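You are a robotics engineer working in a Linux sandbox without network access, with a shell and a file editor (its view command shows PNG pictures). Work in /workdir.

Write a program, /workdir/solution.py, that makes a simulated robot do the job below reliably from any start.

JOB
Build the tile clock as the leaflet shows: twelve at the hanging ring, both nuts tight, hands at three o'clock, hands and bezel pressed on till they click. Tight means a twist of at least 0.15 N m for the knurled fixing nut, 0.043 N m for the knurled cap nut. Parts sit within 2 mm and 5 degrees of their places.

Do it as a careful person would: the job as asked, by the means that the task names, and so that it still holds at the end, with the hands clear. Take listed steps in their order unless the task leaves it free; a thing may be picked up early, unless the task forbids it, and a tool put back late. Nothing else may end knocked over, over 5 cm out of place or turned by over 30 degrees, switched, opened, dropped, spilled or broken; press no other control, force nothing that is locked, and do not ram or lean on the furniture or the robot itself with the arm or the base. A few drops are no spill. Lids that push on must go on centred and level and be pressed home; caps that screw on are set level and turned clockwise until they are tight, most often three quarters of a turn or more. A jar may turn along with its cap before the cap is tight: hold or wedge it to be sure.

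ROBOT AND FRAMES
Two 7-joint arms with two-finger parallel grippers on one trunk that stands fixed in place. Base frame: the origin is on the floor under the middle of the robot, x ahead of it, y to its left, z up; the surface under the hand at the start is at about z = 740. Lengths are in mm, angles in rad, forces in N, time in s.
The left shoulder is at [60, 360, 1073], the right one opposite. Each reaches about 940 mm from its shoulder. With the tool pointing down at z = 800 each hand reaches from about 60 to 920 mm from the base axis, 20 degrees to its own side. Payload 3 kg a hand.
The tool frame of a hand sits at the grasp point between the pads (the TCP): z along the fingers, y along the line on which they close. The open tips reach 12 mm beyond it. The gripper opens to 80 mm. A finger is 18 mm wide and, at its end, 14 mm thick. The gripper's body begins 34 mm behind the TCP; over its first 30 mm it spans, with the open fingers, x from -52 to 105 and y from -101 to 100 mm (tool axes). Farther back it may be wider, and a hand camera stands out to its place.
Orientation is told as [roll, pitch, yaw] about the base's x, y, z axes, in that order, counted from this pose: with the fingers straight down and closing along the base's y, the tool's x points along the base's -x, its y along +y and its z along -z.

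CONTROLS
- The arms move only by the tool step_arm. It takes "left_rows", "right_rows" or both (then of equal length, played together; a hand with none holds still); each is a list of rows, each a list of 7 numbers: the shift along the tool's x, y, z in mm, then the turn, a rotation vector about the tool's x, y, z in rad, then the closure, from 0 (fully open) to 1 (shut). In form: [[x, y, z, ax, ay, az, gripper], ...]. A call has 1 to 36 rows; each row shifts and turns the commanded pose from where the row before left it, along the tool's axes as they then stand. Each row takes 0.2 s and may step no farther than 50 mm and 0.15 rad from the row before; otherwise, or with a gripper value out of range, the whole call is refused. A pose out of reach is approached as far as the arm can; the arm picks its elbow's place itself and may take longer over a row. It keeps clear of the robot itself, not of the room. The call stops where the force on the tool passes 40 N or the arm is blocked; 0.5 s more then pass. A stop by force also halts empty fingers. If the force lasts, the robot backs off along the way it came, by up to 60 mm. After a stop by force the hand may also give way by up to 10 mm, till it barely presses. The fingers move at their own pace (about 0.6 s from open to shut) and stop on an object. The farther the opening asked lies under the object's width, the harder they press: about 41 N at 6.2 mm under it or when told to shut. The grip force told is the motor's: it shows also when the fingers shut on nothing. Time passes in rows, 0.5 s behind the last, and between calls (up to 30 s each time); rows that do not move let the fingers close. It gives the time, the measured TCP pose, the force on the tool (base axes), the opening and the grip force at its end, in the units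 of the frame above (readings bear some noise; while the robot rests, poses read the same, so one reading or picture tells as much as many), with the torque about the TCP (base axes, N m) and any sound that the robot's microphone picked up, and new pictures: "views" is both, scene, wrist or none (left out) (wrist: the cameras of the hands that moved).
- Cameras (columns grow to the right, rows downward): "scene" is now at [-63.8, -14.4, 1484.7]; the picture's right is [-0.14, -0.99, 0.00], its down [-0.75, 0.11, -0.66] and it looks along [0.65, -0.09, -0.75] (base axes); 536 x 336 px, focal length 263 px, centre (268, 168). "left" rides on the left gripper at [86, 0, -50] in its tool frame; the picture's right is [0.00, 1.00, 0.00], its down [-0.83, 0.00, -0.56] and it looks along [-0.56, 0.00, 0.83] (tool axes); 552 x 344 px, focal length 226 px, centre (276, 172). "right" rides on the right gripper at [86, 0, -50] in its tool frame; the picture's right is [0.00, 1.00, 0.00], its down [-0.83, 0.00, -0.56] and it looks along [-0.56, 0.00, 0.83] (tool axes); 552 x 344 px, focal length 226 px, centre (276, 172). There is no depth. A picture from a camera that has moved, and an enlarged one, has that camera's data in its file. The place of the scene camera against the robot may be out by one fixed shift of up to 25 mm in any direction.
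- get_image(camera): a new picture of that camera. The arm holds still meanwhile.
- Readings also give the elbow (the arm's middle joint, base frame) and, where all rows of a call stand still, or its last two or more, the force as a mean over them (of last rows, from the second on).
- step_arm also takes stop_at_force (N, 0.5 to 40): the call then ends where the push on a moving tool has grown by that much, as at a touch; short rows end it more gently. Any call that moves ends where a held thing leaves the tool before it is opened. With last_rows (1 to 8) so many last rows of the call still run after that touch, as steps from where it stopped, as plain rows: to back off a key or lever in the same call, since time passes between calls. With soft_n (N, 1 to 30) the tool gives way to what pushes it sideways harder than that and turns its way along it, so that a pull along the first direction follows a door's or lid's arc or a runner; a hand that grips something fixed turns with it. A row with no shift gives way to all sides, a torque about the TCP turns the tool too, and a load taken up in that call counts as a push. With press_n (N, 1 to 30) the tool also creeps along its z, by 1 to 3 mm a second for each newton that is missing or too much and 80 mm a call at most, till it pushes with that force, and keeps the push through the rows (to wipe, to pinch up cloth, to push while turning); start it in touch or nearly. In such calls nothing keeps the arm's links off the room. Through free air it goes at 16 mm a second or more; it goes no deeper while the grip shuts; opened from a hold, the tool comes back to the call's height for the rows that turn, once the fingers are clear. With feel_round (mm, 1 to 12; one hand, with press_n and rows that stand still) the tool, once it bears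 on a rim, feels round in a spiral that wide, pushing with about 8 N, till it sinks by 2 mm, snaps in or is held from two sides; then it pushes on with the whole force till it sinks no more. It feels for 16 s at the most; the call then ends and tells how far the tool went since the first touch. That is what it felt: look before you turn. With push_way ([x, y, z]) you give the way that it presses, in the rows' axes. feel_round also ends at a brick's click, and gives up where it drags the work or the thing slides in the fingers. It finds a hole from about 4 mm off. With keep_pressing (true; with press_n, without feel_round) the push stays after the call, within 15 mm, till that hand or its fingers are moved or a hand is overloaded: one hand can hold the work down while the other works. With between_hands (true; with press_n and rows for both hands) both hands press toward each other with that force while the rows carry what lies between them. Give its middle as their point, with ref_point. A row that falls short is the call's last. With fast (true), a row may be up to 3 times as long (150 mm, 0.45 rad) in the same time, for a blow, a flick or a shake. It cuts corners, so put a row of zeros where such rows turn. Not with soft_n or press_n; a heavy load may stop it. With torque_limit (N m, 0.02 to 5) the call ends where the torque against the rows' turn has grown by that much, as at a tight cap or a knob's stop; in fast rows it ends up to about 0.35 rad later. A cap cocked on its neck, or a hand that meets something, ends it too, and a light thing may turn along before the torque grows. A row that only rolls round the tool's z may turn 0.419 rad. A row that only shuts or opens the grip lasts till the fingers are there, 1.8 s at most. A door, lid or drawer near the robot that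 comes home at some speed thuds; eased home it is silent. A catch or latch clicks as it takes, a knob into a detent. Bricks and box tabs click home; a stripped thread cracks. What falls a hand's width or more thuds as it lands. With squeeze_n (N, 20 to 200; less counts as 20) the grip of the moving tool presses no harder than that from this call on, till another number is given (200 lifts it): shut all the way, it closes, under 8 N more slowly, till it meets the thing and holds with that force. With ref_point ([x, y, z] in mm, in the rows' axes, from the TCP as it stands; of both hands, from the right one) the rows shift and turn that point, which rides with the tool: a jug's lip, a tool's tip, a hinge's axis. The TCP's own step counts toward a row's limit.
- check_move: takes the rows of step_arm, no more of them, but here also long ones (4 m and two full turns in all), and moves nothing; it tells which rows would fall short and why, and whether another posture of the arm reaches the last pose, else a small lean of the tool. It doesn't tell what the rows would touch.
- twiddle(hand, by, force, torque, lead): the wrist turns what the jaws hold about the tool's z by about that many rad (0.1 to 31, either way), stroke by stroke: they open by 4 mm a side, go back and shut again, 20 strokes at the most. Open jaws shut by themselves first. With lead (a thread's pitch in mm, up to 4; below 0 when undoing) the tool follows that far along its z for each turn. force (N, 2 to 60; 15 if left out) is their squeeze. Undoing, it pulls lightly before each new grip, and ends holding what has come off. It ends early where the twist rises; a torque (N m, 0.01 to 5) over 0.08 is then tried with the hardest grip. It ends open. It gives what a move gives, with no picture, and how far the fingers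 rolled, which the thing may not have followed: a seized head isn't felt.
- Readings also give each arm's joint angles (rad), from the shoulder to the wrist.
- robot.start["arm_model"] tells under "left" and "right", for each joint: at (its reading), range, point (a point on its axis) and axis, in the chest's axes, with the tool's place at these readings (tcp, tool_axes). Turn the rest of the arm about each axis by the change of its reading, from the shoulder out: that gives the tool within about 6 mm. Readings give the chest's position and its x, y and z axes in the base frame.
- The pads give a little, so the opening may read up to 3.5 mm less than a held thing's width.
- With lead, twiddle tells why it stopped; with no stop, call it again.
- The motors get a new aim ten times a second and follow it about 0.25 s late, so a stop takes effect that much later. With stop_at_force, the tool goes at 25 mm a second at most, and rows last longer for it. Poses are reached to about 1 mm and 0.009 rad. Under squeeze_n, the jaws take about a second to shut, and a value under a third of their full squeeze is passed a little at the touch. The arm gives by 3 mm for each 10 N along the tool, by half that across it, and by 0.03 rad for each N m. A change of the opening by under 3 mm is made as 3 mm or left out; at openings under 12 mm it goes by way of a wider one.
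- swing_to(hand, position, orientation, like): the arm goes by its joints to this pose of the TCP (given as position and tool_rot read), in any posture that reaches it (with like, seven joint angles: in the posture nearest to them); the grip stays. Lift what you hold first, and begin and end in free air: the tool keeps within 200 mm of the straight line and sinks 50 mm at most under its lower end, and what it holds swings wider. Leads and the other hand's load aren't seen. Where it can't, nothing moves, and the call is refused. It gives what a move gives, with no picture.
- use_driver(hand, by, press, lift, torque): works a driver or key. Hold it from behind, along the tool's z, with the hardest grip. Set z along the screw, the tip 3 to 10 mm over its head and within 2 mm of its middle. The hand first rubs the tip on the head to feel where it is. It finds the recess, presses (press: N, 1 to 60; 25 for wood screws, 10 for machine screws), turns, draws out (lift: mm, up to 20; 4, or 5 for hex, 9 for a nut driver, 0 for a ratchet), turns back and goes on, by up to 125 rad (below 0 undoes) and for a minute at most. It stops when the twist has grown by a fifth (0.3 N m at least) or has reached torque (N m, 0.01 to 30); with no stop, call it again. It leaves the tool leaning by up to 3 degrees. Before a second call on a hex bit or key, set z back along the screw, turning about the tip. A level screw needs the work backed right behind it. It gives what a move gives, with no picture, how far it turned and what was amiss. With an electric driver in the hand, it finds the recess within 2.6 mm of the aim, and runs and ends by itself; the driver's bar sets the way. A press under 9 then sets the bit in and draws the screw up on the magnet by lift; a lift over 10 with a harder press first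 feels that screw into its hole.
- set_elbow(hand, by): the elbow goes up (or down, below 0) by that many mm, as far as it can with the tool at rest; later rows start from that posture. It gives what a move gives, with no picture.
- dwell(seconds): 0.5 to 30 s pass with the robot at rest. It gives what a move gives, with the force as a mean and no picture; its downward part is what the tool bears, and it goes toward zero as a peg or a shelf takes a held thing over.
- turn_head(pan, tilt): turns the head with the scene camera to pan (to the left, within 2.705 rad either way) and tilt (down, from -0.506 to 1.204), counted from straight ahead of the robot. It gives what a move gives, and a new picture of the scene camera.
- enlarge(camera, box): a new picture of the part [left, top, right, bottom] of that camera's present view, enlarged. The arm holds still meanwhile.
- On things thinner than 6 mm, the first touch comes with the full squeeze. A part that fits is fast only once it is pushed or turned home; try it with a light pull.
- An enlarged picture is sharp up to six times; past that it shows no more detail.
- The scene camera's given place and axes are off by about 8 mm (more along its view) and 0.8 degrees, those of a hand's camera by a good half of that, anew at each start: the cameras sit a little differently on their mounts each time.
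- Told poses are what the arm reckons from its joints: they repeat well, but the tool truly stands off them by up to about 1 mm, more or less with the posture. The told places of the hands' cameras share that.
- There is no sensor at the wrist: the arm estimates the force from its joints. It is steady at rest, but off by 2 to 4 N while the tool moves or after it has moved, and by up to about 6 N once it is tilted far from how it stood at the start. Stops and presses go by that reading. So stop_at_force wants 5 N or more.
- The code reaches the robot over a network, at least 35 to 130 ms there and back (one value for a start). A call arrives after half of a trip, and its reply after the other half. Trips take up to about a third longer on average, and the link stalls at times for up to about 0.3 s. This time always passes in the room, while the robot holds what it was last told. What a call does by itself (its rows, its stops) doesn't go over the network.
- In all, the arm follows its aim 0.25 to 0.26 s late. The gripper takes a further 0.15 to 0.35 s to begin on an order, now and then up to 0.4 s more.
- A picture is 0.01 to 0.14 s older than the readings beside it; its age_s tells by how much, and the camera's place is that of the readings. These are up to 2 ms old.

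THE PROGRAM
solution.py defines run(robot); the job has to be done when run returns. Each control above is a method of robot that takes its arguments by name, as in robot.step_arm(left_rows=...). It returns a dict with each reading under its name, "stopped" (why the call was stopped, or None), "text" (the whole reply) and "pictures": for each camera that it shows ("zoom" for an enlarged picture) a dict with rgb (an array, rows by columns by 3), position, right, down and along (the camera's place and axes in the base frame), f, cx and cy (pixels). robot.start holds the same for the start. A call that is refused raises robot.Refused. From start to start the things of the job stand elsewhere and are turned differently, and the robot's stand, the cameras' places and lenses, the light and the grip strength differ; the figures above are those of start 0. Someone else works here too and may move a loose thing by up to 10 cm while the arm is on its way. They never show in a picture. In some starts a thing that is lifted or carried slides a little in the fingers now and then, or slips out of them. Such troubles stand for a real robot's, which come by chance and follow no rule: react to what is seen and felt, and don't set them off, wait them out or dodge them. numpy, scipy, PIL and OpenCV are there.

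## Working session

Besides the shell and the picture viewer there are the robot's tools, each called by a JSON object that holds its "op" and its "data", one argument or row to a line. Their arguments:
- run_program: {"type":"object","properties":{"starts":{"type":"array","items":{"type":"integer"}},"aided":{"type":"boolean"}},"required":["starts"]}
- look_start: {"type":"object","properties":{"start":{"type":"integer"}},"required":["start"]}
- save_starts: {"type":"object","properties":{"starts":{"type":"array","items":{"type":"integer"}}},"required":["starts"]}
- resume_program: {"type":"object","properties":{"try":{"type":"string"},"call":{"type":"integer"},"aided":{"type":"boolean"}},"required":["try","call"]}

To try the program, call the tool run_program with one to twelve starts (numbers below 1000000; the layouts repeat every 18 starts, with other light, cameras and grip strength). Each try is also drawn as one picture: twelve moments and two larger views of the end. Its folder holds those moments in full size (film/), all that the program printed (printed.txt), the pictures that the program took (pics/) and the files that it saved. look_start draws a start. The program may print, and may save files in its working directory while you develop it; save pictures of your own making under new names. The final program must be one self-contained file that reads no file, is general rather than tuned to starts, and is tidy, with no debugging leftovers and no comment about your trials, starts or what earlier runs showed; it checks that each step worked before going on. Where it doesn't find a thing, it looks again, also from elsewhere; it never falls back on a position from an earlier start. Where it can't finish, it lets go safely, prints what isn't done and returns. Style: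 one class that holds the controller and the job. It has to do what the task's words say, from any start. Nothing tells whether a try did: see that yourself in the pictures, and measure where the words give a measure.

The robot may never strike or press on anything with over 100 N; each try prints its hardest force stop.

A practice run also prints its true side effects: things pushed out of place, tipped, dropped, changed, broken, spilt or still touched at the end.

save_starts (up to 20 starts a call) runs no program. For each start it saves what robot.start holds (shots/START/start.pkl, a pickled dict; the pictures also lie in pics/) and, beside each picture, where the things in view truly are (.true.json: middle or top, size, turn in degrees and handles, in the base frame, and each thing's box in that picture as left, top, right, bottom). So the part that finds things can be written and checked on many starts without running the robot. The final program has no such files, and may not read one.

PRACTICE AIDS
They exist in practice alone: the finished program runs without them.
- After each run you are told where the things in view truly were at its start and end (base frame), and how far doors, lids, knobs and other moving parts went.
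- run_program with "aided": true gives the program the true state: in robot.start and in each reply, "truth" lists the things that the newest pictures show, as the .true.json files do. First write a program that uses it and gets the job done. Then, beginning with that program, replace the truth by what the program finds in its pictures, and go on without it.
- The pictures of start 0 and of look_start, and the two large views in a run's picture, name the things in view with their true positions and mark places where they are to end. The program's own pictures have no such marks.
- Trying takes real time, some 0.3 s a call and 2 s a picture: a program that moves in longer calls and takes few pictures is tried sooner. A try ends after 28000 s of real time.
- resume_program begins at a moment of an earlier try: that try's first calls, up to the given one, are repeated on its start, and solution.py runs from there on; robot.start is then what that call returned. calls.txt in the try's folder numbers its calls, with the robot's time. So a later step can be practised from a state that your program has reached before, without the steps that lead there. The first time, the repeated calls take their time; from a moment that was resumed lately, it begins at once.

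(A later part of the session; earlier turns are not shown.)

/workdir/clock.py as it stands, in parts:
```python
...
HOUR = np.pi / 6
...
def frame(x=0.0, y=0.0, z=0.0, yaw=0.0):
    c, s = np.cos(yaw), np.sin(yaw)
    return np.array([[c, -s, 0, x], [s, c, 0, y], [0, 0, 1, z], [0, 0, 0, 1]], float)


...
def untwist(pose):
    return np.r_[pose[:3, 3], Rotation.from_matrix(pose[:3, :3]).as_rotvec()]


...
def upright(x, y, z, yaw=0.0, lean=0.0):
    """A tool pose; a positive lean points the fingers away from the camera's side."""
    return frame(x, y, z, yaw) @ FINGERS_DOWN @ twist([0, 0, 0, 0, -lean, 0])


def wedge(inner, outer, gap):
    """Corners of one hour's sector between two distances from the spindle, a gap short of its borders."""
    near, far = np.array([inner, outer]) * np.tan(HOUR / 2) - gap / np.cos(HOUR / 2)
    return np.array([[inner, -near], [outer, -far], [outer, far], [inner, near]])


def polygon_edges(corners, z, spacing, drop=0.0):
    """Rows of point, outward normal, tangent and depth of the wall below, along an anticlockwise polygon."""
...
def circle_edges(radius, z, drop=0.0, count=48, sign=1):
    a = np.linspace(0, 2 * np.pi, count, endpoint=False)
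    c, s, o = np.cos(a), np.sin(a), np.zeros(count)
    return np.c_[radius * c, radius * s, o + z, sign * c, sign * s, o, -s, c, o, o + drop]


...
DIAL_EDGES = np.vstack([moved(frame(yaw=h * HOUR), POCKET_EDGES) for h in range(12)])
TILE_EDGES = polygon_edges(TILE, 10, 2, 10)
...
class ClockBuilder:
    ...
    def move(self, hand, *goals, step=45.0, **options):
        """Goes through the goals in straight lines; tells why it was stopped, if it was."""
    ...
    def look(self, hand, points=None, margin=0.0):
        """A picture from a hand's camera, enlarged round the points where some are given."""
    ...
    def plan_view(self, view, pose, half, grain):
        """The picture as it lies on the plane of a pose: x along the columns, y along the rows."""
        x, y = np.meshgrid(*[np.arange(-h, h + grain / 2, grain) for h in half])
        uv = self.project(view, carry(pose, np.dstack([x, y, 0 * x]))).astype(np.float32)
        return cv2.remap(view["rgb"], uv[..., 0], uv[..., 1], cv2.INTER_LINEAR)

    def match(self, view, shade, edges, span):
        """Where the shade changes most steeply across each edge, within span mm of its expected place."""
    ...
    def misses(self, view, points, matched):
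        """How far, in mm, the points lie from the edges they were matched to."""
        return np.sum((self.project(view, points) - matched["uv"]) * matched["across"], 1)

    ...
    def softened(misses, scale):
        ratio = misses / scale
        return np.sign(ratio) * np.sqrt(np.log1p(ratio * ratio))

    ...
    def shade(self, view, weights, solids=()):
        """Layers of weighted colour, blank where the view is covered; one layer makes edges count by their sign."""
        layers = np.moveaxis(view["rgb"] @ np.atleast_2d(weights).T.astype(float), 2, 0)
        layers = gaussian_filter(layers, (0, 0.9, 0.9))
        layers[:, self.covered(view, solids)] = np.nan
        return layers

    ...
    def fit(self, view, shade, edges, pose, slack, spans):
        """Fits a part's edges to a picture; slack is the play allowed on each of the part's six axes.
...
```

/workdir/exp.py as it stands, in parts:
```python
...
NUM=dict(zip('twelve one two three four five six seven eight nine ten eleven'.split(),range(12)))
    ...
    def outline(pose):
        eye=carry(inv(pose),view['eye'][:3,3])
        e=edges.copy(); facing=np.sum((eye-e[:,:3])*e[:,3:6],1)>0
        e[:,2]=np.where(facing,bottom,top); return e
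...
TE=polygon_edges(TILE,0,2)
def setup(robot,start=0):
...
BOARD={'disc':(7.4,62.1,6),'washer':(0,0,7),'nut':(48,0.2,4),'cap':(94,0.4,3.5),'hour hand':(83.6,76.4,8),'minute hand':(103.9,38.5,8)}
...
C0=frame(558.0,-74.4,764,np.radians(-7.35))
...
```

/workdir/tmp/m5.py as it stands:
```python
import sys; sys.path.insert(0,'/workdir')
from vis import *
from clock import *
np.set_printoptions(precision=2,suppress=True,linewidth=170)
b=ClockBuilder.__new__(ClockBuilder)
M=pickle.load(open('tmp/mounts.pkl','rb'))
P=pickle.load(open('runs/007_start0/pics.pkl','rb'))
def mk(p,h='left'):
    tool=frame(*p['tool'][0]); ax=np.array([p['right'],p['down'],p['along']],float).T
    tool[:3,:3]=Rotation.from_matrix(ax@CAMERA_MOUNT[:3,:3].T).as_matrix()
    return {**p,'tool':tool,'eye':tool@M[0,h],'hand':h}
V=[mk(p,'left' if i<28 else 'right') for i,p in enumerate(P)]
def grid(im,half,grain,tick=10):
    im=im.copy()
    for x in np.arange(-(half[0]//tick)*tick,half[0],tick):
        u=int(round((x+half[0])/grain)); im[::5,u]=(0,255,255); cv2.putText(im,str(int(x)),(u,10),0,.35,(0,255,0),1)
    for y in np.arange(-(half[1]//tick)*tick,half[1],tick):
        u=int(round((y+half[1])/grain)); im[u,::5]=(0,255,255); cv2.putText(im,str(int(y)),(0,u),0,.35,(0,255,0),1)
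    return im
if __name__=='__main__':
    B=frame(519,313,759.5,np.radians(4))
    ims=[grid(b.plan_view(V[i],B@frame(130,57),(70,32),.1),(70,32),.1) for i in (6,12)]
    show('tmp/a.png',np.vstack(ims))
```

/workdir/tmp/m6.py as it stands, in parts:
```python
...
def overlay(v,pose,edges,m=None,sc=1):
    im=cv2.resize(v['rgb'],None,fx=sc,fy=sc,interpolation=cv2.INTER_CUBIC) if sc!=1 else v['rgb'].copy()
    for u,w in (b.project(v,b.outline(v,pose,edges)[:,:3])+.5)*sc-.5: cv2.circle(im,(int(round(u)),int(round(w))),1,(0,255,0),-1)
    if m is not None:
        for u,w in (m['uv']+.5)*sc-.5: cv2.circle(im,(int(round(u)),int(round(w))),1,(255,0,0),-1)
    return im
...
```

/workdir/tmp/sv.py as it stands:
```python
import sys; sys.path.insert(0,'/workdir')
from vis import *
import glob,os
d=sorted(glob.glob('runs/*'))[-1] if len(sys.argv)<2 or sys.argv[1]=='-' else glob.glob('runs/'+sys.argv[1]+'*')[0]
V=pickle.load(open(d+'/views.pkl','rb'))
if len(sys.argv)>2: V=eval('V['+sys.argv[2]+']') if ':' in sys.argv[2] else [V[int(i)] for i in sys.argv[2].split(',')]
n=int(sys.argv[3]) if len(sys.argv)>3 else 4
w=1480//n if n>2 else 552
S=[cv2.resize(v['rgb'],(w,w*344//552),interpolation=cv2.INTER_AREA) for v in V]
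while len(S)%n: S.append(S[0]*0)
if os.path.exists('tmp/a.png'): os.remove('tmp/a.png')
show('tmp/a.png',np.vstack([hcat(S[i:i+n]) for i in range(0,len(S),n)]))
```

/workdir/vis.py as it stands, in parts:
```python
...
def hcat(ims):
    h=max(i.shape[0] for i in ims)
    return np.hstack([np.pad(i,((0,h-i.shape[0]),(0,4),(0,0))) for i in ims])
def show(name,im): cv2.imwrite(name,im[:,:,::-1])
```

View /workdir/tmp/a.png

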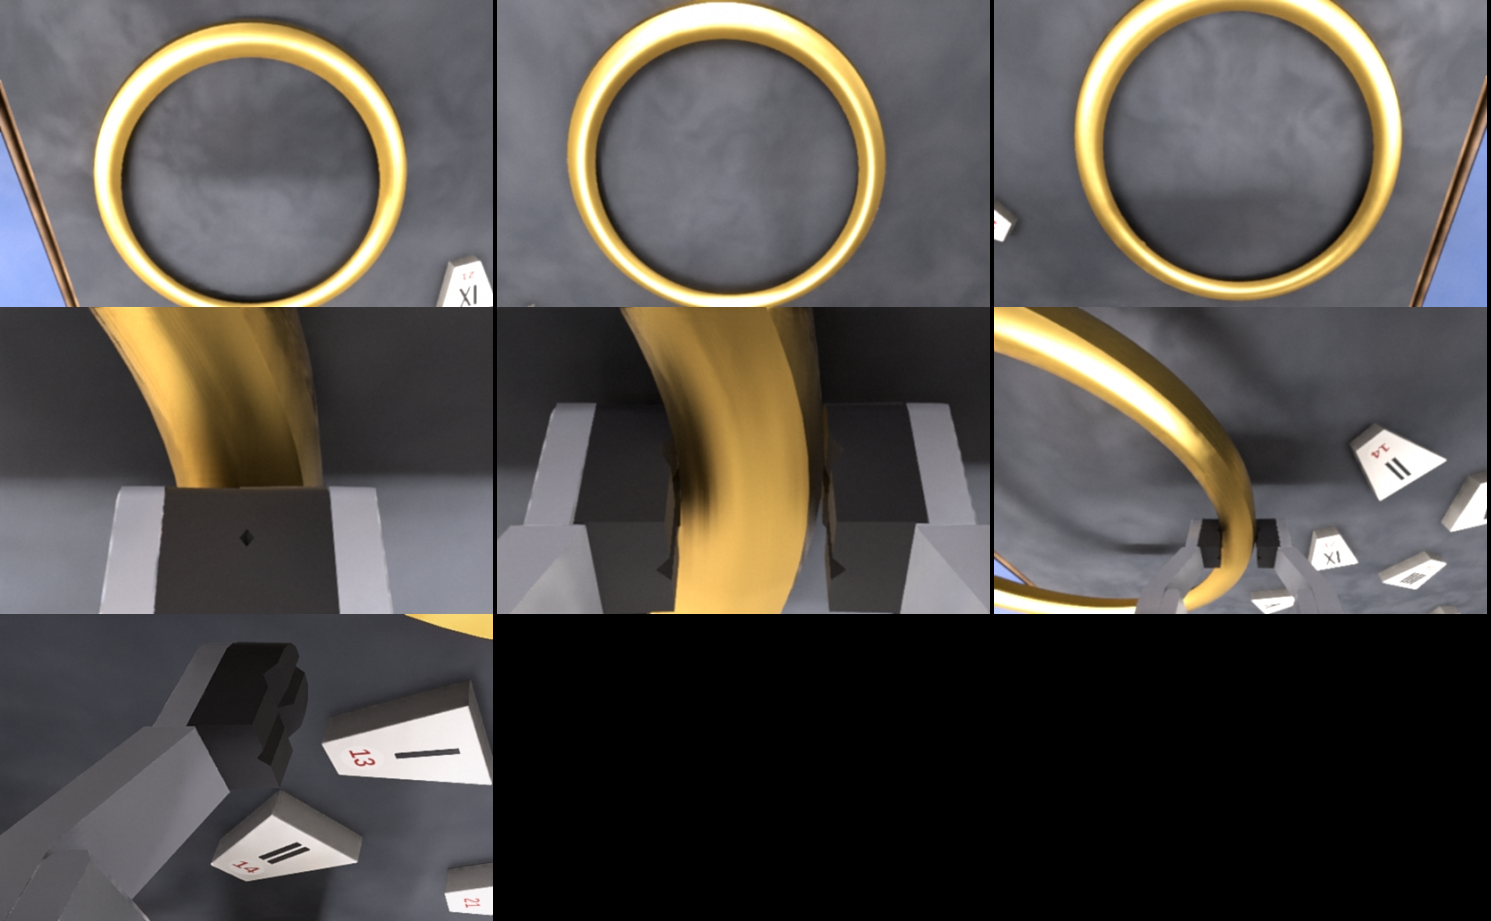

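```bash
cd /workdir
cat > tmp/reach.py <<'EOF'
import sys; sys.path.insert(0,'/workdir')
from exp import *
S={'L':np.array([60,360]),'R':np.array([60,-360])}
for s in range(18):
    import json,glob
    T={}
    for f in glob.glob(f'shots/{s}/**/*.true.json',recursive=True):
        d=json.load(open(f)); d=d if isinstance(d,list) else d.get('things',d)
        for t in d: T[t['name']]=t
    c=T['round walnut clock case']; C=frame(*c['centre'][:2],764,np.radians(c['yaw']+90))@frame(-16)
    out=f'{s:2d} sp {C[:2,3].round()} L{np.linalg.norm(C[:2,3]-S["L"]):.0f} R{np.linalg.norm(C[:2,3]-S["R"]):.0f} |'
    for n,h in NUM.items():
        p=(C@frame(yaw=-h*HOUR)@frame(65))[:2,3]; t=T.get(f'hour {n} tile')
        dp={k:np.linalg.norm(p-v) for k,v in S.items()}
        if t is None: out+=f' {h}:?'; continue
        dt={k:np.linalg.norm(t['centre'][:2]-v) for k,v in S.items()}
        if min(max(dp[k],dt[k]) for k in S)>790:
            k=min(S,key=lambda k:dt[k]); o='R' if k=='L' else 'L'
            out+=f' {h}:{k} t{dt[k]:.0f} p{dp[k]:.0f}/{dp[o]:.0f}'
    w=T.get('thick steel washer')
    if w:
        B=frame(*w['centre'][:2],750,np.radians(w['yaw']+90))
        out+=' | board %.0f y%.0f'%(max(np.linalg.norm((B@frame(*p))[:2,3]-S['L']) for p in BOARD.values()),max((B@frame(*p))[1,3] for p in BOARD.values()))
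    print(out, [ (k,v['centre'],v['size']) for k,v in T.items() if 'bezel' in k or 'leaf' in k or 'board' in k])
EOF
python tmp/reach.py
```

```text
 0 sp [558. -75.] L661 R574 | | board 560 y395 []
 1 sp [630. -75.] L717 R637 | | board 552 y406 []
 2 sp [623. -20.] L679 R658 | 5:R t809 p593/647 | board 760 y445 []
 3 sp [632. -84.] L724 R635 | 6:L t811 p676/576 | board 557 y404 []
 4 sp [649. -48.] L717 R666 | | board 633 y341 []
 5 sp [615. -75.] L705 R624 | | board 721 y376 []
 6 sp [586. -60.] L673 R605 | | board 595 y395 []
 7 sp [607. -69.] L695 R620 | | board 522 y391 []
 8 sp [632. -59.] L709 R646 | 5:R t792 p581/687 | board 646 y362 []
 9 sp [730. -55.] L788 R736 | 0:L t667 p845/795 3:L t726 p823/709 5:R t791 p671/758 6:L t805 p733/678 7:R t809 p702/723 10:L t517 p791/791 11:L t550 p823/801 | board 798 y388 []
10 sp [585. -77.] L683 R597 | | board 652 y388 []
11 sp [565. -67.] L661 R584 | 8:L t795 p599/584 | board 623 y354 []
12 sp [691.  -4.] L728 R725 | 5:R t819 p660/700 8:L t819 p672/725 | board 730 y445 []
13 sp [574. -73.] L672 R589 | 8:L t799 p609/584 | board 656 y398 []
14 sp [608. -59.] L690 R625 | | board 665 y369 []
15 sp [648. -77.] L733 R653 | | board 534 y397 []
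16 sp [633. -66.] L714 R644 | | board 544 y403 []
17 sp [769. -93.] L841 R758 | 0:L t693 p895/820 1:R t576 p802/906 3:L t740 p880/740 5:R t837 p694/815 6:L t825 p788/697 8:L t799 p783/748 10:L t499 p838/808 11:L t628 p871/822 | board 751 y383 []
```

```bash
cd /workdir && cat > tmp/m7.py <<'EOF'
from m6 import *
from exp import NUM,TE
for v in V: v['opening']=80
B=frame(519,313.2,750,np.radians(4.2))
im1=grid(b.plan_view(V[7],B@frame(65,35),(125,80),.4),(125,80),.4,20)
# numerals
VV,T=pickle.load(open('runs/008_start0/views.pkl','rb'))
ims={}
for v in VV:
    if 'tile' in v['tag']:
        v['eye']=v['tool']@M[0,v['hand']]
        t=T[v['tag']]; P=frame(*t['centre'][:2],740,np.radians(t['yaw']+90))
        P,sh,m=b.fit(v,b.shade(v,(.33,.34,.33)),TILE_EDGES,P,np.array([5,5,.05,.002,.002,.1]),(4,2,1))
        ims[NUM[v['tag'].split()[1]]]=grid(b.plan_view(v,P@frame(z=10,yaw=np.pi/2),(18,26),.15)[::1,::-1],(18,26),.15,5)
        print(v['tag'],untwist(P)[:2]-t['centre'][:2],round(sh,2))
show('tmp/a.png',np.vstack([hcat([ims[i] for i in range(k,k+6)]) for k in (0,6)]))
show('tmp/b.png',im1)
# bezel
Z=pickle.load(open('runs/013_start0/views.pkl','rb'))[:3]
def E(p): return np.vstack([circle_edges(p[0],p[1],p[1]-p[4],90),circle_edges(p[2],p[3],p[3]-p[5],90,-1)])
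p=np.array([102,12,83,13,0,12.,527.7,-526.2])
for span in (5,3,1.5,1):
    ms=[]
    for v in Z:
        e=b.outline(v,frame(p[6],p[7],740),E(p)); sh=b.shade(v,(.6,.4,0))
        m=b.match(v,sh,e,span); idx=[np.argmin(np.linalg.norm(e[:,:3]-q,axis=1)) for q in m['points']]; ms.append((m,idx))
    def res(q): return np.r_[np.concatenate([b.softened(b.misses(v,b.outline(v,frame(q[6],q[7],740),E(q))[idx,:3],m),.4) for v,(m,idx) in zip(Z,ms)]),(q-p)/5]
    r=least_squares(res,p); p=r.x; print(p,np.median(abs(r.fun))*.4)
EOF
rm -f tmp/a.png tmp/b.png; python tmp/m7.py
```

```text
hour three tile [-1.89 -1.1 ] 0.84
hour six tile [-1.01  0.3 ] 0.98
hour eight tile [-1.06 -0.25] 0.89
hour ten tile [-1.53  0.02] 0.95
hour eleven tile [-0.8   1.37] 0.67
hour twelve tile [-0.69  0.32] 0.81
hour one tile [-0.6   0.08] 0.88
hour two tile [-0.18 -0.2 ] 0.91
hour four tile [-0.54  0.76] 0.89
hour five tile [-0.43  0.89] 1.0
hour seven tile [-1.17  0.35] 0.78
hour nine tile [-0.48  0.4 ] 0.96
[ 103.1     9.41   89.31   13.89    0.      1.29  535.89 -524.16] 0.43586829269418415
[ 104.9     6.58   89.33   12.43    0.      2.03  535.98 -523.96] 0.30331298148028074
[ 105.04    6.32   89.34   12.8    -0.      1.95  535.93 -523.93] 0.15710263313027018
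[ 105.02    6.34   89.34   12.95   -0.      1.94  535.93 -523.93] 0.16058076085763234
```

View /workdir/tmp/a.png

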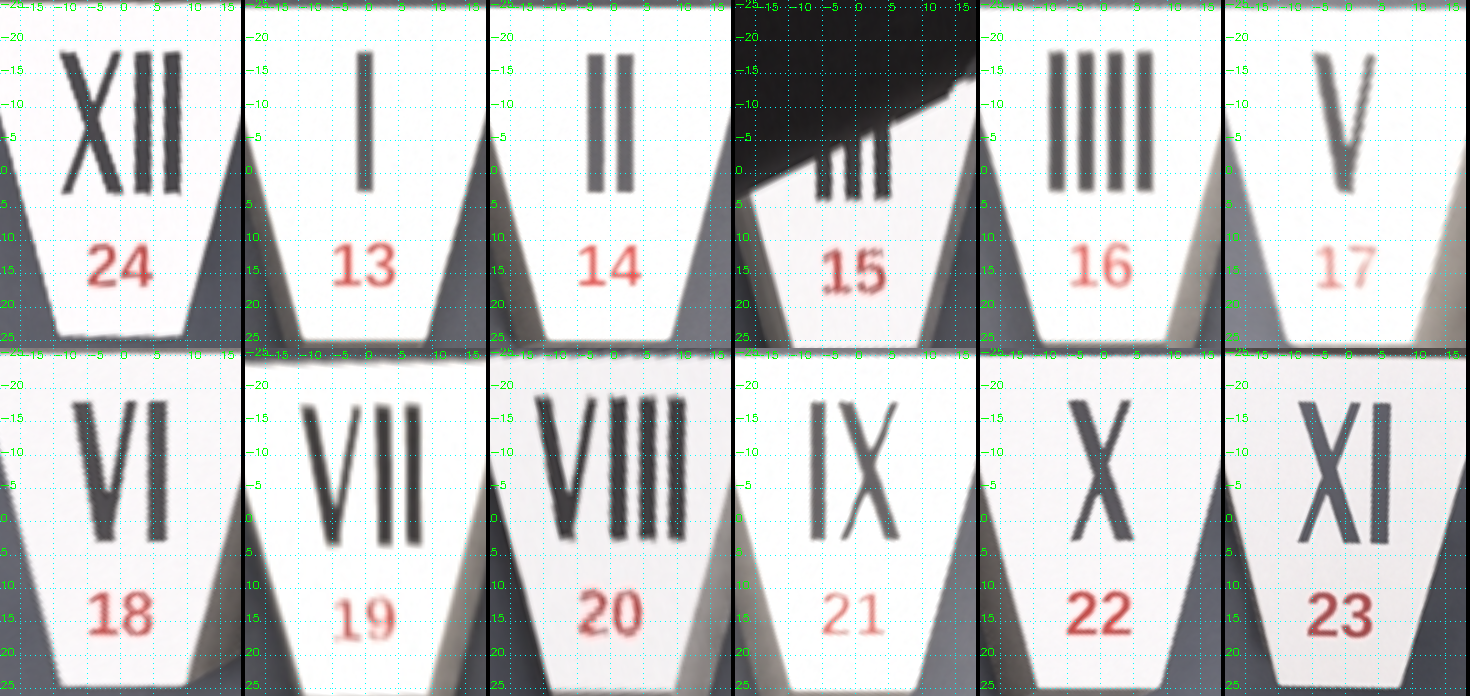

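View /workdir/tmp/b.png

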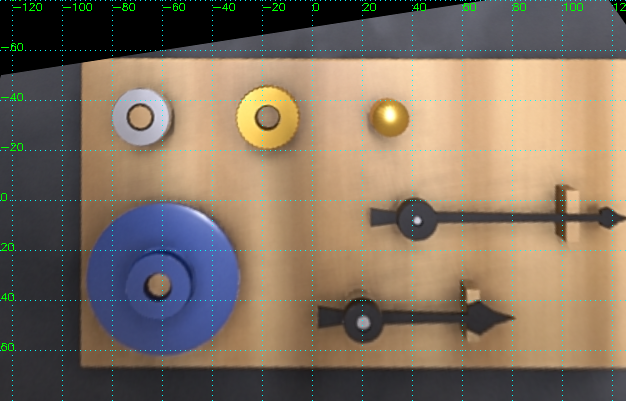

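```bash
cd /workdir && cat > solution.py <<'EOF'
import sys; sys.path.insert(0,'/workdir')
from exp import *
def run(robot):
    b,T=setup(robot); C=C0
    h='right'; V=[]
    Z=frame(530,-526,740)
    def keep(v):
        print([t for t in (b.last.get('truth') or []) if 'tile' not in t['name']]); V.append(v)
    act=b.act
    def act2(c,**a):
        b.last=act(c,**a); return b.last
    b.act=act2
    b.move(h,Z@upright(0,0,180)); keep(b.look(h,Z[:3,3],110))
    b.move('left',upright(600,350,900)); keep(b.look('left',[620,350,750],40))
    # hand shape: left hand seen by the right camera from the side
    b.move('left',upright(600,150,900)); b.move(h,upright(560,-170,1000,np.pi/2,.75))
    V.append(b.look(h))
    b.move('left',upright(600,150,900,-np.pi/2)); V.append(b.look(h))
    b.move('left',upright(500,350,1000))
    b.move(h,upright(700,-330,900,np.pi/2-.5,.5)); V.append(b.look(h))
    b.move(h,upright(560,-250,1000,0,.5)); V.append(b.look(h))
    pickle.dump(V,open('views.pkl','wb'))
EOF
```

```text
(no output)
```

{"op": "run_program", "data": {
  "starts": [0],
  "aided": true
}}

```text
start 0: the program ran to its end; ended at 20 s after 14 calls; force stops 0; side effects: none; picture: runs/014_start0/film.png
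truly, at the start (base frame, mm): round walnut clock case middle [574.0, -77.0, 770.0], turned -97.0 degrees; hour one tile middle [549.0, -252.0, 745.0], turned -66.0 degrees; hour two tile middle [512.0, -338.0, 745.0], turned -39.0 degrees; hour three tile middle [767.0, -30.0, 745.0], turned -116.0 degrees; hour four tile middle [649.0, -255.0, 745.0], turned -110.0 degrees; hour five tile middle [716.0, -389.0, 745.0], turned -154.0 degrees; hour six tile middle [682.0, 110.0, 745.0], turned 139.0 degrees; hour seven tile middle [775.0, -158.0, 745.0], turned -83.0 degrees; hour eight tile middle [815.0, 240.0, 745.0], turned -103.0 degrees; hour nine tile middle [611.0, -352.0, 745.0], turned -71.0 degrees; hour ten tile middle [567.0, 131.0, 745.0], turned -56.0 degrees; hour eleven tile middle [456.0, 100.0, 745.0], turned 19.0 degrees; hour twelve tile middle [645.0, 237.0, 745.0], turned 84.0 degrees; blue centre disc middle [522.0, 375.0, 760.0], turned -86.0 degrees; thick steel washer middle [519.0, 313.0, 758.0], turned -86.0 degrees; knurled fixing nut middle [567.0, 316.0, 757.0], turned -86.0 degrees
truly, at the end (base frame, mm): round walnut clock case middle [574.0, -77.0, 770.0], turned -97.0 degrees; hour one tile middle [549.0, -252.0, 745.0], turned -66.0 degrees; hour two tile middle [512.0, -338.0, 745.0], turned -39.0 degrees; hour three tile middle [767.0, -30.0, 745.0], turned -116.0 degrees; hour four tile middle [649.0, -255.0, 745.0], turned -110.0 degrees; hour five tile middle [716.0, -389.0, 745.0], turned -154.0 degrees; hour six tile middle [682.0, 110.0, 745.0], turned 139.0 degrees; hour seven tile middle [775.0, -158.0, 745.0], turned -83.0 degrees; hour eight tile middle [815.0, 240.0, 745.0], turned -103.0 degrees; hour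 nine tile middle [611.0, -352.0, 745.0], turned -71.0 degrees; hour ten tile middle [567.0, 131.0, 745.0], turned -56.0 degrees; hour eleven tile middle [456.0, 100.0, 745.0], turned 19.0 degrees; hour twelve tile middle [645.0, 237.0, 745.0], turned 84.0 degrees; blue centre disc middle [522.0, 375.0, 760.0], turned -86.0 degrees; thick steel washer middle [519.0, 313.0, 758.0], turned -86.0 degrees; knurled fixing nut middle [567.0, 316.0, 757.0], turned -86.0 degrees
```

```bash
cd /workdir && cat $(ls -d runs/* | tail -1)/log.txt | cut -c1-1200 | grep -v '^left\|^chest'; python tmp/sv.py - : 3
```

```text
[{'name': 'round walnut clock case', 'centre': [574.0, -77.0, 770.0], 'size': [212.0, 244.0, 61.0], 'yaw': -97.0, 'tilt': 0, 'foot_top_z': [740.0, 801.0]}, {'name': 'blue centre disc', 'centre': [522.0, 375.0, 760.0], 'size': [58.0, 58.0, 8.0], 'yaw': -86.0, 'tilt': 0, 'foot_top_z': [756.0, 764.0]}, {'name': 'thick steel washer', 'centre': [519.0, 313.0, 758.0], 'size': [22.0, 22.0, 3.0], 'yaw': -86.0, 'tilt': 0, 'foot_top_z': [757.0, 760.0]}, {'name': 'knurled fixing nut', 'centre': [567.0, 316.0, 757.0], 'size': [24.0, 24.0, 7.0], 'yaw': -86.0, 'tilt': 0, 'foot_top_z': [754.0, 761.0]}]
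[{'name': 'round walnut clock case', 'centre': [574.0, -77.0, 770.0], 'size': [212.0, 244.0, 61.0], 'yaw': -97.0, 'tilt': 0, 'foot_top_z': [740.0, 801.0]}, {'name': 'blue centre disc', 'centre': [522.0, 375.0, 760.0], 'size': [58.0, 58.0, 8.0], 'yaw': -86.0, 'tilt': 0, 'foot_top_z': [756.0, 764.0]}, {'name': 'thick steel washer', 'centre': [519.0, 313.0, 758.0], 'size': [22.0, 22.0, 3.0], 'yaw': -86.0, 'tilt': 0, 'foot_top_z': [757.0, 760.0]}, {'name': 'knurled fixing nut', 'centre': [567.0, 316.0, 757.0], 'size': [24.0, 24.0, 7.0], 'yaw': -86.0, 'tilt': 0, 'foot_top_z': [754.0, 761.0]}]
```

View /workdir/tmp/a.png

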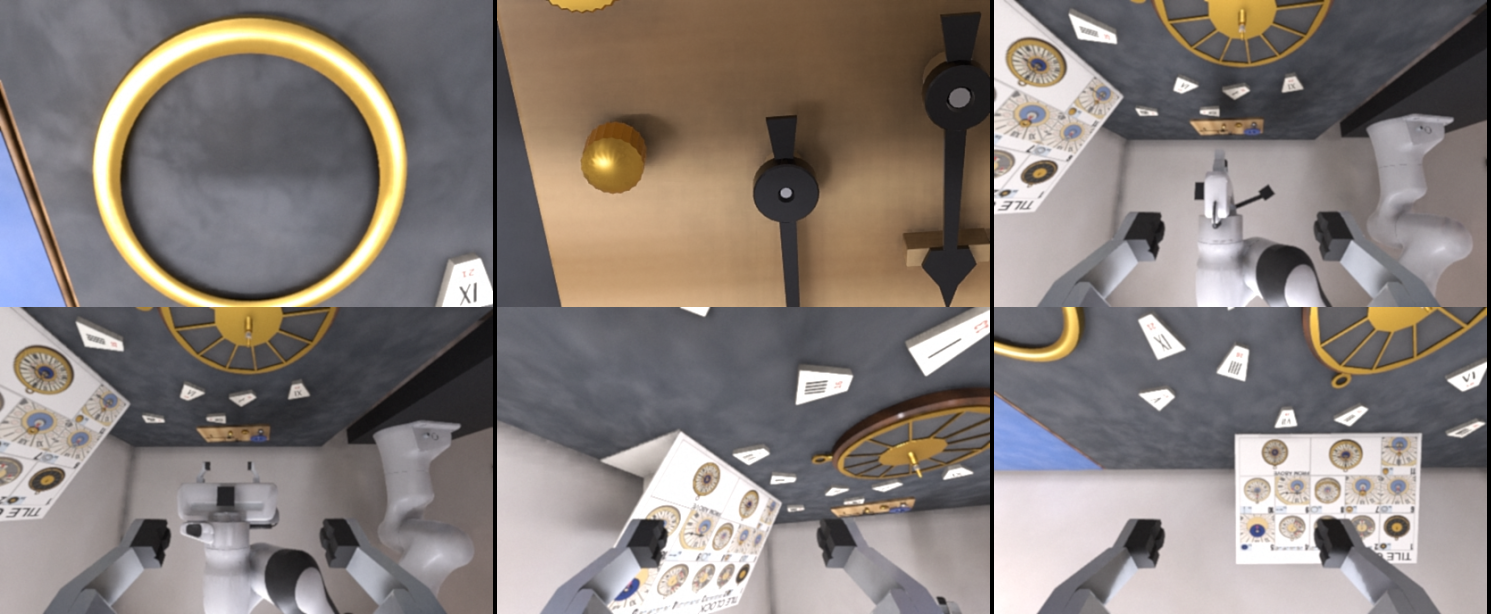

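```bash
cd /workdir && cat > tmp/m8.py <<'EOF'
from m6 import *
W=pickle.load(open('runs/014_start0/views.pkl','rb'))
vert=np.array([[1,0,0,0],[0,0,1,0],[0,-1,0,0],[0,0,0,1.]])
ims=[grid(b.plan_view(W[i],frame(600,150,1000)@vert,(160,130),.7),(160,130),.7,20) for i in (2,3)]
def E(p): return np.vstack([circle_edges(p[0],p[1],p[1]-p[4],90),circle_edges(p[2],p[3],p[3]-p[5],90,-1)])
p=[105.02,6.34,89.34,12.95,0,1.94]
o=overlay(W[0],frame(535.9,-523.9,740),E(p))
show('tmp/a.png',hcat(ims+[o]))
def ray(v,uv):
    d=v['eye'][:3,:3]@np.r_[(np.array(uv)*552/493-[v['cx'],v['cy']])/v['f'],1]; return v['eye'][:3,3],d/np.linalg.norm(d)
def tri(*obs):
    A=0;c=0
    for i,uv in obs:
        o,d=ray(W[i],uv); Pm=np.eye(3)-np.outer(d,d); A=A+Pm; c=c+Pm@o
    return np.linalg.solve(A,c)
print('foot right',tri((4,(681-497,432-307)),(5,(1235-994,434-307))))
print('foot left',tri((2,(1123-994,96)),(5,(1421-994,433-307))))
print('top left',tri((2,(1034-994,209)),(5,(1419-994,562-307))))
EOF
rm -f tmp/a.png tmp/b.png; python tmp/m8.py
```

```text
foot right [ 833.45 -261.79  745.53]
foot left [844.71 170.11 736.5 ]
top left [1025.2   197.8  1002.04]
```

View /workdir/tmp/a.png

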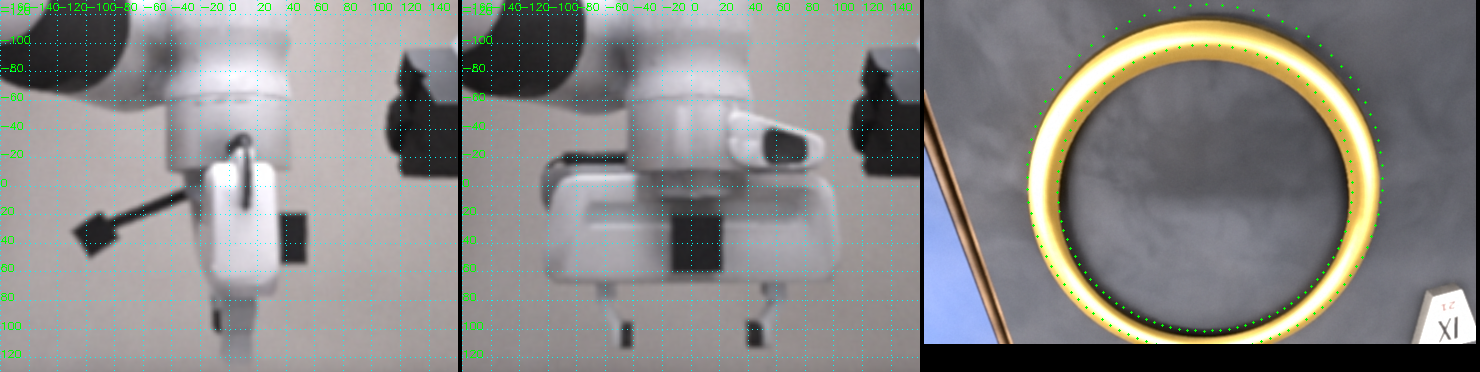

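```bash
cd /workdir && cat > tmp/m8.py <<'EOF'
from m6 import *
W=pickle.load(open('runs/014_start0/views.pkl','rb'))
Z=pickle.load(open('runs/013_start0/views.pkl','rb'))
def E(p): return np.vstack([circle_edges(p[0],p[1],p[1]-p[4],90),circle_edges(p[2],p[3],p[3]-p[5],90,-1)])
p=[105.02,6.34,89.34,12.95,0,1.94]
for v in Z[:3]+W[:1]: print(untwist(v['tool']),v['position'],v['eye'][:3,3],v['f'],v['cx'],v['cy'],v['age_s'])
show('tmp/a.png',hcat([overlay(v,frame(535.9,-523.9,740),E(p)) for v in Z[:3]]))
EOF
rm -f tmp/a.png tmp/b.png; python tmp/m8.py
```

```text
[ 528.1  -526.7   920.     -0.      3.14    0.  ] [ 441.2 -526.7  968.9] [ 440.54 -526.06  976.14] 399.3 278.6 304.5 0.025
[ 528.2  -526.1   919.6     2.22   -2.22    0.  ] [ 527.5 -611.9  969.1] [ 527.47 -613.51  975.99] 397.5 277.6 303.1 0.02
[ 528.   -525.9   919.6     3.14   -0.01    0.01] [ 613.2 -525.8  969.2] [ 615.22 -527.1   976.27] 396.4 278.0 302.3 0.045
[ 529.8  -526.9   920.1    -0.      3.14    0.  ] [ 443.  -527.   968.8] [ 442.25 -526.26  976.26] 398.6 277.7 304.0 0.025
```

View /workdir/tmp/a.png

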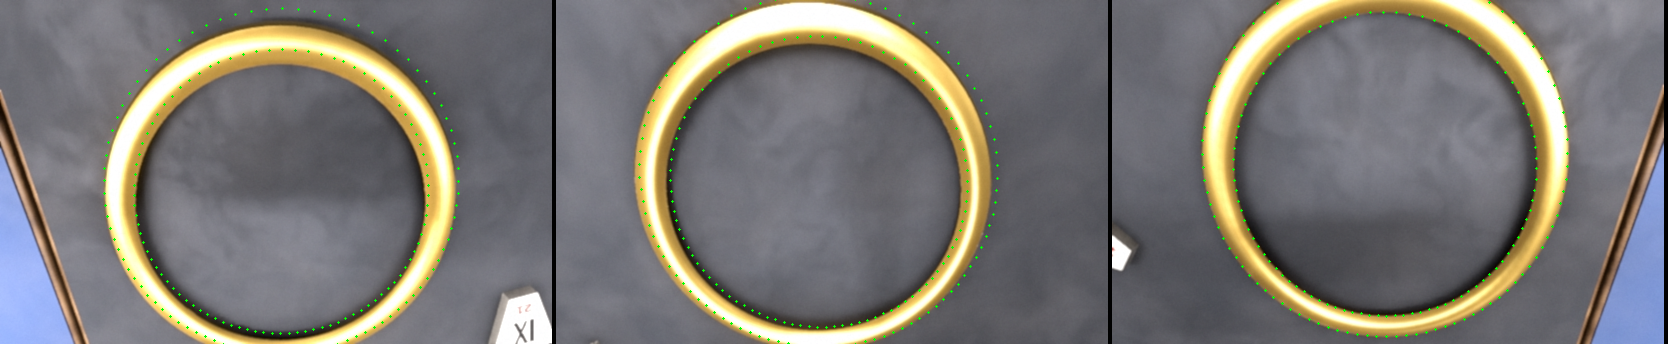

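```bash
cd /workdir && cat > tmp/m8.py <<'EOF'
from m6 import *
Z=pickle.load(open('runs/013_start0/views.pkl','rb'))[:3]
def E(p): return np.vstack([circle_edges(p[0],p[1],p[1]-p[4],90),circle_edges(p[2],p[3],p[3]-p[5],90,-1)])
p=np.array([102,12,85,13,10,12.,539.7,-523.5])
for span in (8,6,5,3,1.5,1):
    ms=[]
    for v in Z:
        e=b.outline(v,frame(p[6],p[7],740),E(p)); sh=b.shade(v,(.6,.4,0))
        m=b.match(v,sh,e,span); idx=[np.argmin(np.linalg.norm(e[:,:3]-q,axis=1)) for q in m['points']]; ms.append((m,idx))
    def res(q): return np.r_[np.concatenate([b.softened(b.misses(v,b.outline(v,frame(q[6],q[7],740),E(q))[idx,:3],m),.2+span/4) for v,(m,idx) in zip(Z,ms)]),(q-p)/5]
    r=least_squares(res,p); p=r.x; print(p,np.median(abs(r.fun))*.4,len(r.fun))
show('tmp/a.png',hcat([overlay(v,frame(p[6],p[7],740),E(p)) for v in Z[:3]]))
EOF
rm -f tmp/a.png tmp/b.png; python tmp/m8.py
```

```text
[ 101.77   12.68   86.17   12.05   10.     10.4   539.03 -524.32] 0.04502970599522674 447
[ 101.69   13.06   86.09   10.78   10.     10.53  538.94 -524.32] 0.047738884503573865 466
[ 101.63   13.33   86.01    9.37   10.     10.67  538.88 -524.33] 0.0521976534656375 466
[ 101.51   13.99   86.01    8.01   10.     10.64  538.82 -524.31] 0.07137145064199373 477
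[ 101.44   14.28   86.02    7.08   10.     10.61  538.81 -524.29] 0.1095202063096663 486
[ 101.44   14.29   86.02    6.73   10.     10.6   538.82 -524.29] 0.13317721985654626 487
```

View /workdir/tmp/a.png

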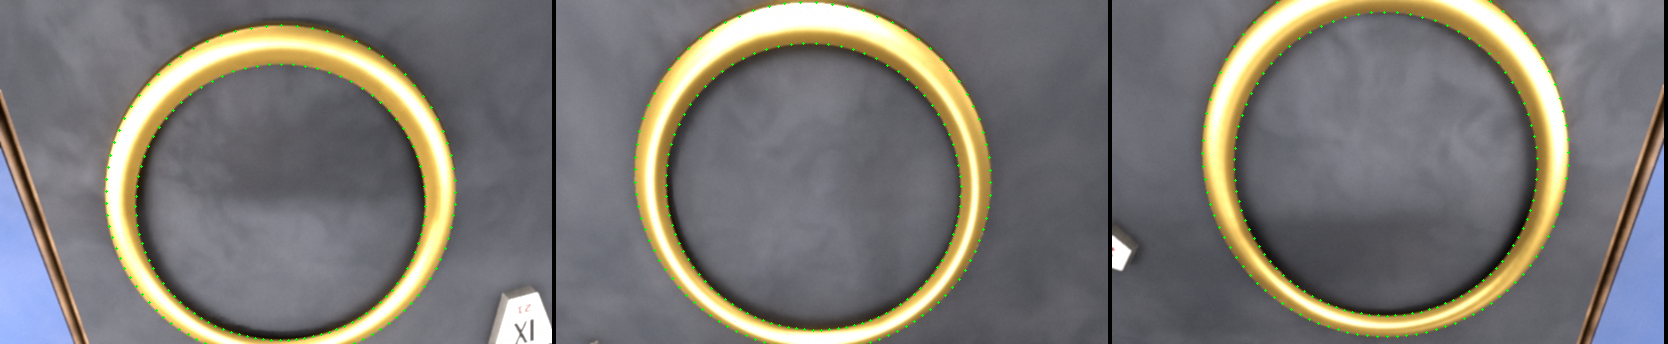

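```bash
cd /workdir
cat > tmp/m9.py <<'EOF'
from m6 import *
from exp import NUM
def joint(views,E,p,prior,w,spans=(3,1.5,1)):
    p=np.array(p,float); p0=p.copy(); SH=[b.shade(v,w) for v in views]
    for span in spans:
        ms=[]
        for k,(v,sh) in enumerate(zip(views,SH)):
            e=b.outline(v,*E(p,k)); m=b.match(v,sh,e,span); idx=[np.argmin(np.linalg.norm(e[:,:3]-q,axis=1)) for q in m['points']]; ms.append((m,idx))
        def res(q): return np.r_[np.concatenate([b.softened(b.misses(v,b.outline(v,*E(q,k))[idx,:3],m),.1+span/8) for k,(v,(m,idx)) in enumerate(zip(views,ms)) if len(idx)]),(q-p0)/prior]
        r=least_squares(res,p); p=r.x
    print(p,np.median(abs(r.fun))*.22,len(r.fun)); return p
if __name__=='__main__':
  ims=[]
  for s in (0,3,6):
    VV,T=pickle.load(open(f'runs/008_start{s}/views.pkl','rb'))
    c=T['round walnut clock case']; C=frame(*c['centre'][:2],764,np.radians(c['yaw']+90))@frame(-16)
    vs=[{**v,'eye':v['tool']@M[s,v['hand']]} for v in VV if v['tag']=='calib']
    Cs=[b.fit(v,b.shade(v,(.6,.4,0)),DIAL_EDGES,C,np.array([5,5,1,.005,.005,.03]),(4,2,1))[0] for v in vs]
    Er=lambda p,k:(Cs[k],circle_edges(p[0],p[1],p[2],90))
    print('rim'); p=joint(vs,Er,[100,0,0],np.array([3,3,.01]),(.6,.4,0))
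    Eg=lambda p,k:(Cs[k]@frame(p[0],p[1]),np.vstack([circle_edges(p[2],p[4],0,24),circle_edges(p[3],p[4],0,16,-1)]))
    print('ring'); q=joint(vs,Eg,[121.5,0,13.5,8.5,-7],np.array([3,3,3,3,9]),(.6,.4,0),(4,3,1.5,1))
    for k in (1,5): 
        im=overlay(vs[k],*Er(p,k)); ims.append(overlay({**vs[k],'rgb':im},*Eg(q,k)))
  show('tmp/a.png',np.vstack([hcat(ims[i::2]) for i in (0,1)]))
  for v in V: v['opening']=80
  B=frame(519,313.2,750,np.radians(4.2))
  Eb=lambda p,k:(B,polygon_edges(np.array([[p[0],p[2]],[p[1],p[2]],[p[1],p[3]],[p[0],p[3]]]),0,5))
  print('board'); joint([V[0],V[7],V[14],V[6],V[13],V[20]],Eb,[-27,193,-22,102],5,(.6,.4,0),(5,3,1.5))
  # tile size
  V2=pickle.load(open('runs/009_start0/views.pkl','rb'))[::4]
  VV,T=pickle.load(open(f'runs/008_start0/views.pkl','rb'))
  Ps=[]
  for v,n in zip(V2,('twelve','six','ten','eleven')):
    t=T[f'hour {n} tile']; Ps.append(b.fit(v,b.shade(v,(.33,.34,.33)),TILE_EDGES,frame(*t['centre'][:2],740,np.radians(t['yaw']+90)),np.array([5,5,.01,.001,.001,.1]),(4,2,1))[0])
  Et=lambda p,k:(Ps[k]@frame(p[3+3*k],p[4+3*k],0,p[5+3*k]),polygon_edges(wedge(40+p[1],90-p[1],p[0])-[65,0],p[2],2,p[2]))
  print('tile'); joint(V2,Et,[1.6,0,10]+[0]*12,np.array([1,1,.01]+[1]*12),(.33,.34,.33),(1.5,1))
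EOF
rm -f tmp/a.png tmp/b.png; python tmp/m9.py
```

```text
rim
[99.53  0.31  0.  ] 0.1188693931782284 1019
ring
[124.45   0.07  13.67   8.43 -12.88] 0.21084980279279628 404
rim
[99.33  0.2   0.  ] 0.06787999155555921 1038
ring
[124.35  -0.01  13.65   8.66 -12.94] 0.07570692671154051 403
rim
[99.34  0.21  0.  ] 0.06652355415465505 1030
ring
[124.31  -0.    13.66   8.63 -12.92] 0.07817911928738598 431
board
[-27.56 194.9  -21.24 101.86] 0.10813842931209591 464
tileTraceback (most recent call last):
  File "/workdir/tmp/m9.py", line 37, in <module>
    print('tile'); joint(V2,Et,[1.6,0,10]+[0]*12,np.array([1,1,.01]+[1]*12),(.33,.34,.33),(1.5,1))
                   ~~~~~^^^^^^^^^^^^^^^^^^^^^^^^^^^^^^^^^^^^^^^^^^^^^^^^^^^^^^^^^^^^^^^^^^^^^^^^^^
  File "/workdir/tmp/m9.py", line 10, in joint
    r=least_squares(res,p); p=r.x
    return func(*args, **kwargs)
    result = trf(vector_fun.fun, vector_fun.jac, x0, f0, J0, lb, ub, ftol, xtol,
                 gtol, max_nfev, x_scale, loss_function, tr_solver,
                 tr_options.copy(), verbose, callback=callback_wrapped)
    return trf_no_bounds(
        fun, jac, x0, f0, J0, ftol, xtol, gtol, max_nfev, x_scale,
        loss_function, tr_solver, tr_options, verbose, callback=callback)
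    f_new = fun(x_new)
    self._update_fun()
    ~~~~~~~~~~~~~~~~^^
    self.f = self.fun_wrapped(xp_copy(self.x))
             ~~~~~~~~~~~~~~~~^^^^^^^^^^^^^^^^^
    return np.atleast_1d(self.fun(x))
                         ~~~~~~~~^^^
    return self.f(x, *self.args, **self.kwargs)
           ~~~~~~^^^^^^^^^^^^^^^^^^^^^^^^^^^^^^
  File "/workdir/tmp/m9.py", line 9, in res
    def res(q): return np.r_[np.concatenate([b.softened(b.misses(v,b.outline(v,*E(q,k))[idx,:3],m),.1+span/8) for k,(v,(m,idx)) in enumerate(zip(views,ms)) if len(idx)]),(q-p0)/prior]
                                                                   ~~~~~~~~~~~~~~~~~~~~^^^^^^^^
IndexError: index 80 is out of bounds for axis 0 with size 80
```

View /workdir/tmp/a.png

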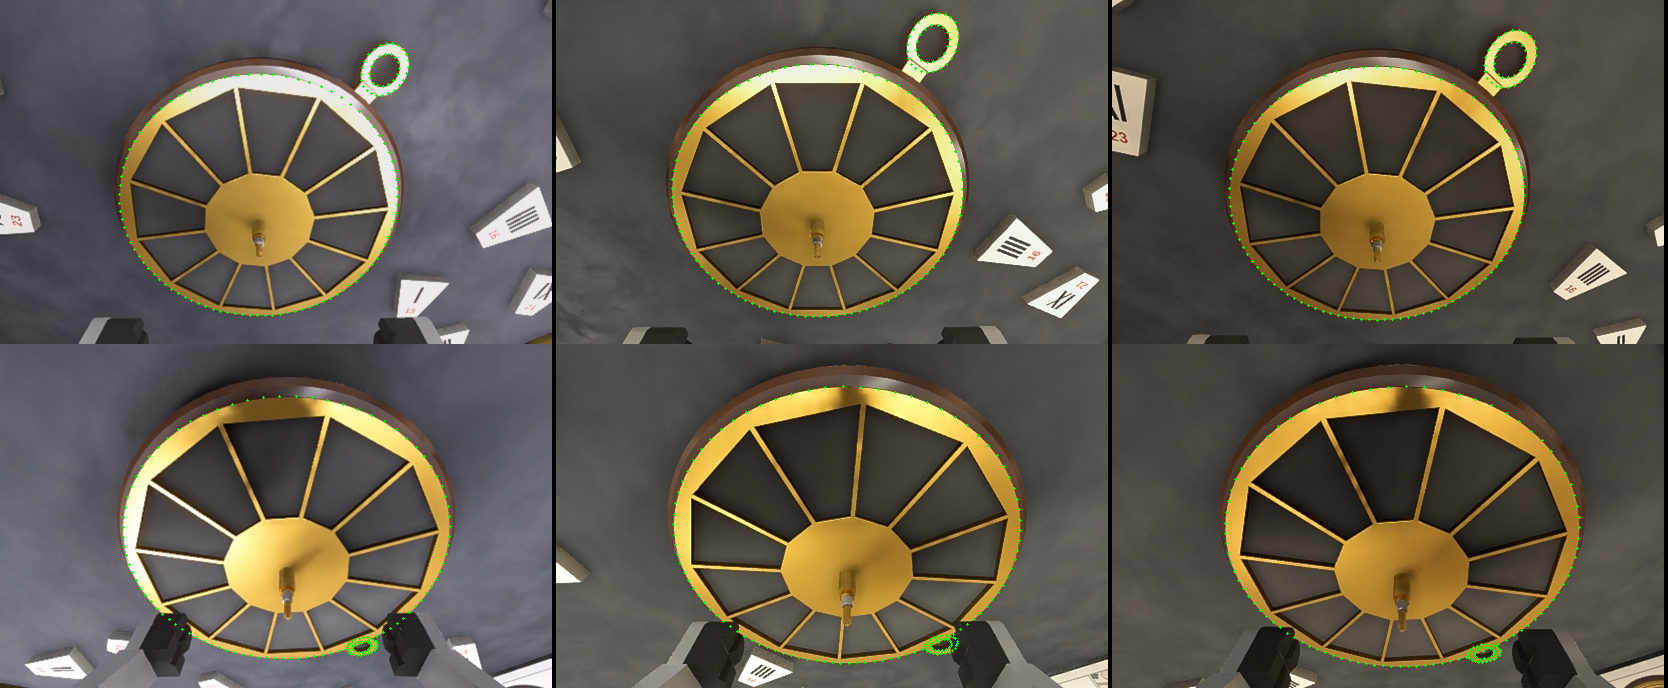

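```bash
cd /workdir
cat > tmp/m10.py <<'EOF'
from m9 import *
V2=pickle.load(open('runs/009_start0/views.pkl','rb'))
VV,T=pickle.load(open(f'runs/008_start0/views.pkl','rb'))
Ps=[]
for v,n in zip(V2[::4],('twelve','six','ten','eleven')):
    t=T[f'hour {n} tile']; Ps.append(b.fit(v,b.shade(v,(.33,.34,.33)),TILE_EDGES,frame(*t['centre'][:2],740,np.radians(t['yaw']+90)),np.array([5,5,.01,.001,.001,.1]),(4,2,1))[0])
def TE(p):
    e=TILE_EDGES.copy(); side=np.abs(e[:,4])>.5
    e[:,:3]+=e[:,3:6]*np.where(side,1.6-p[0],-p[1])[:,None]; e[:,2]=p[2]; e[:,9]=p[2]; return e
Et=lambda p,k:(Ps[k]@frame(p[3+3*k],p[4+3*k],0,p[5+3*k]),TE(p))
joint(V2[::4],Et,[1.6,0,10]+[0]*12,np.array([1,1,.01]+[1]*12),(.33,.34,.33),(1.5,1))
joint(V2[::4],Et,[1.6,0,10]+[0]*12,np.array([1,1,1]+[1]*12),(.33,.34,.33),(1.5,1))
EOF
python tmp/m10.py
```

```text
[ 1.78  0.14 10.    0.03  0.06 -0.    0.06 -0.09 -0.    0.02  0.04  0.    0.05  0.08 -0.  ] 0.0170590444402748 339
[ 1.71  0.11  9.84  0.04 -0.02 -0.    0.06 -0.02 -0.    0.02 -0.03  0.    0.06  0.01 -0.  ] 0.01648987761571052 339
```

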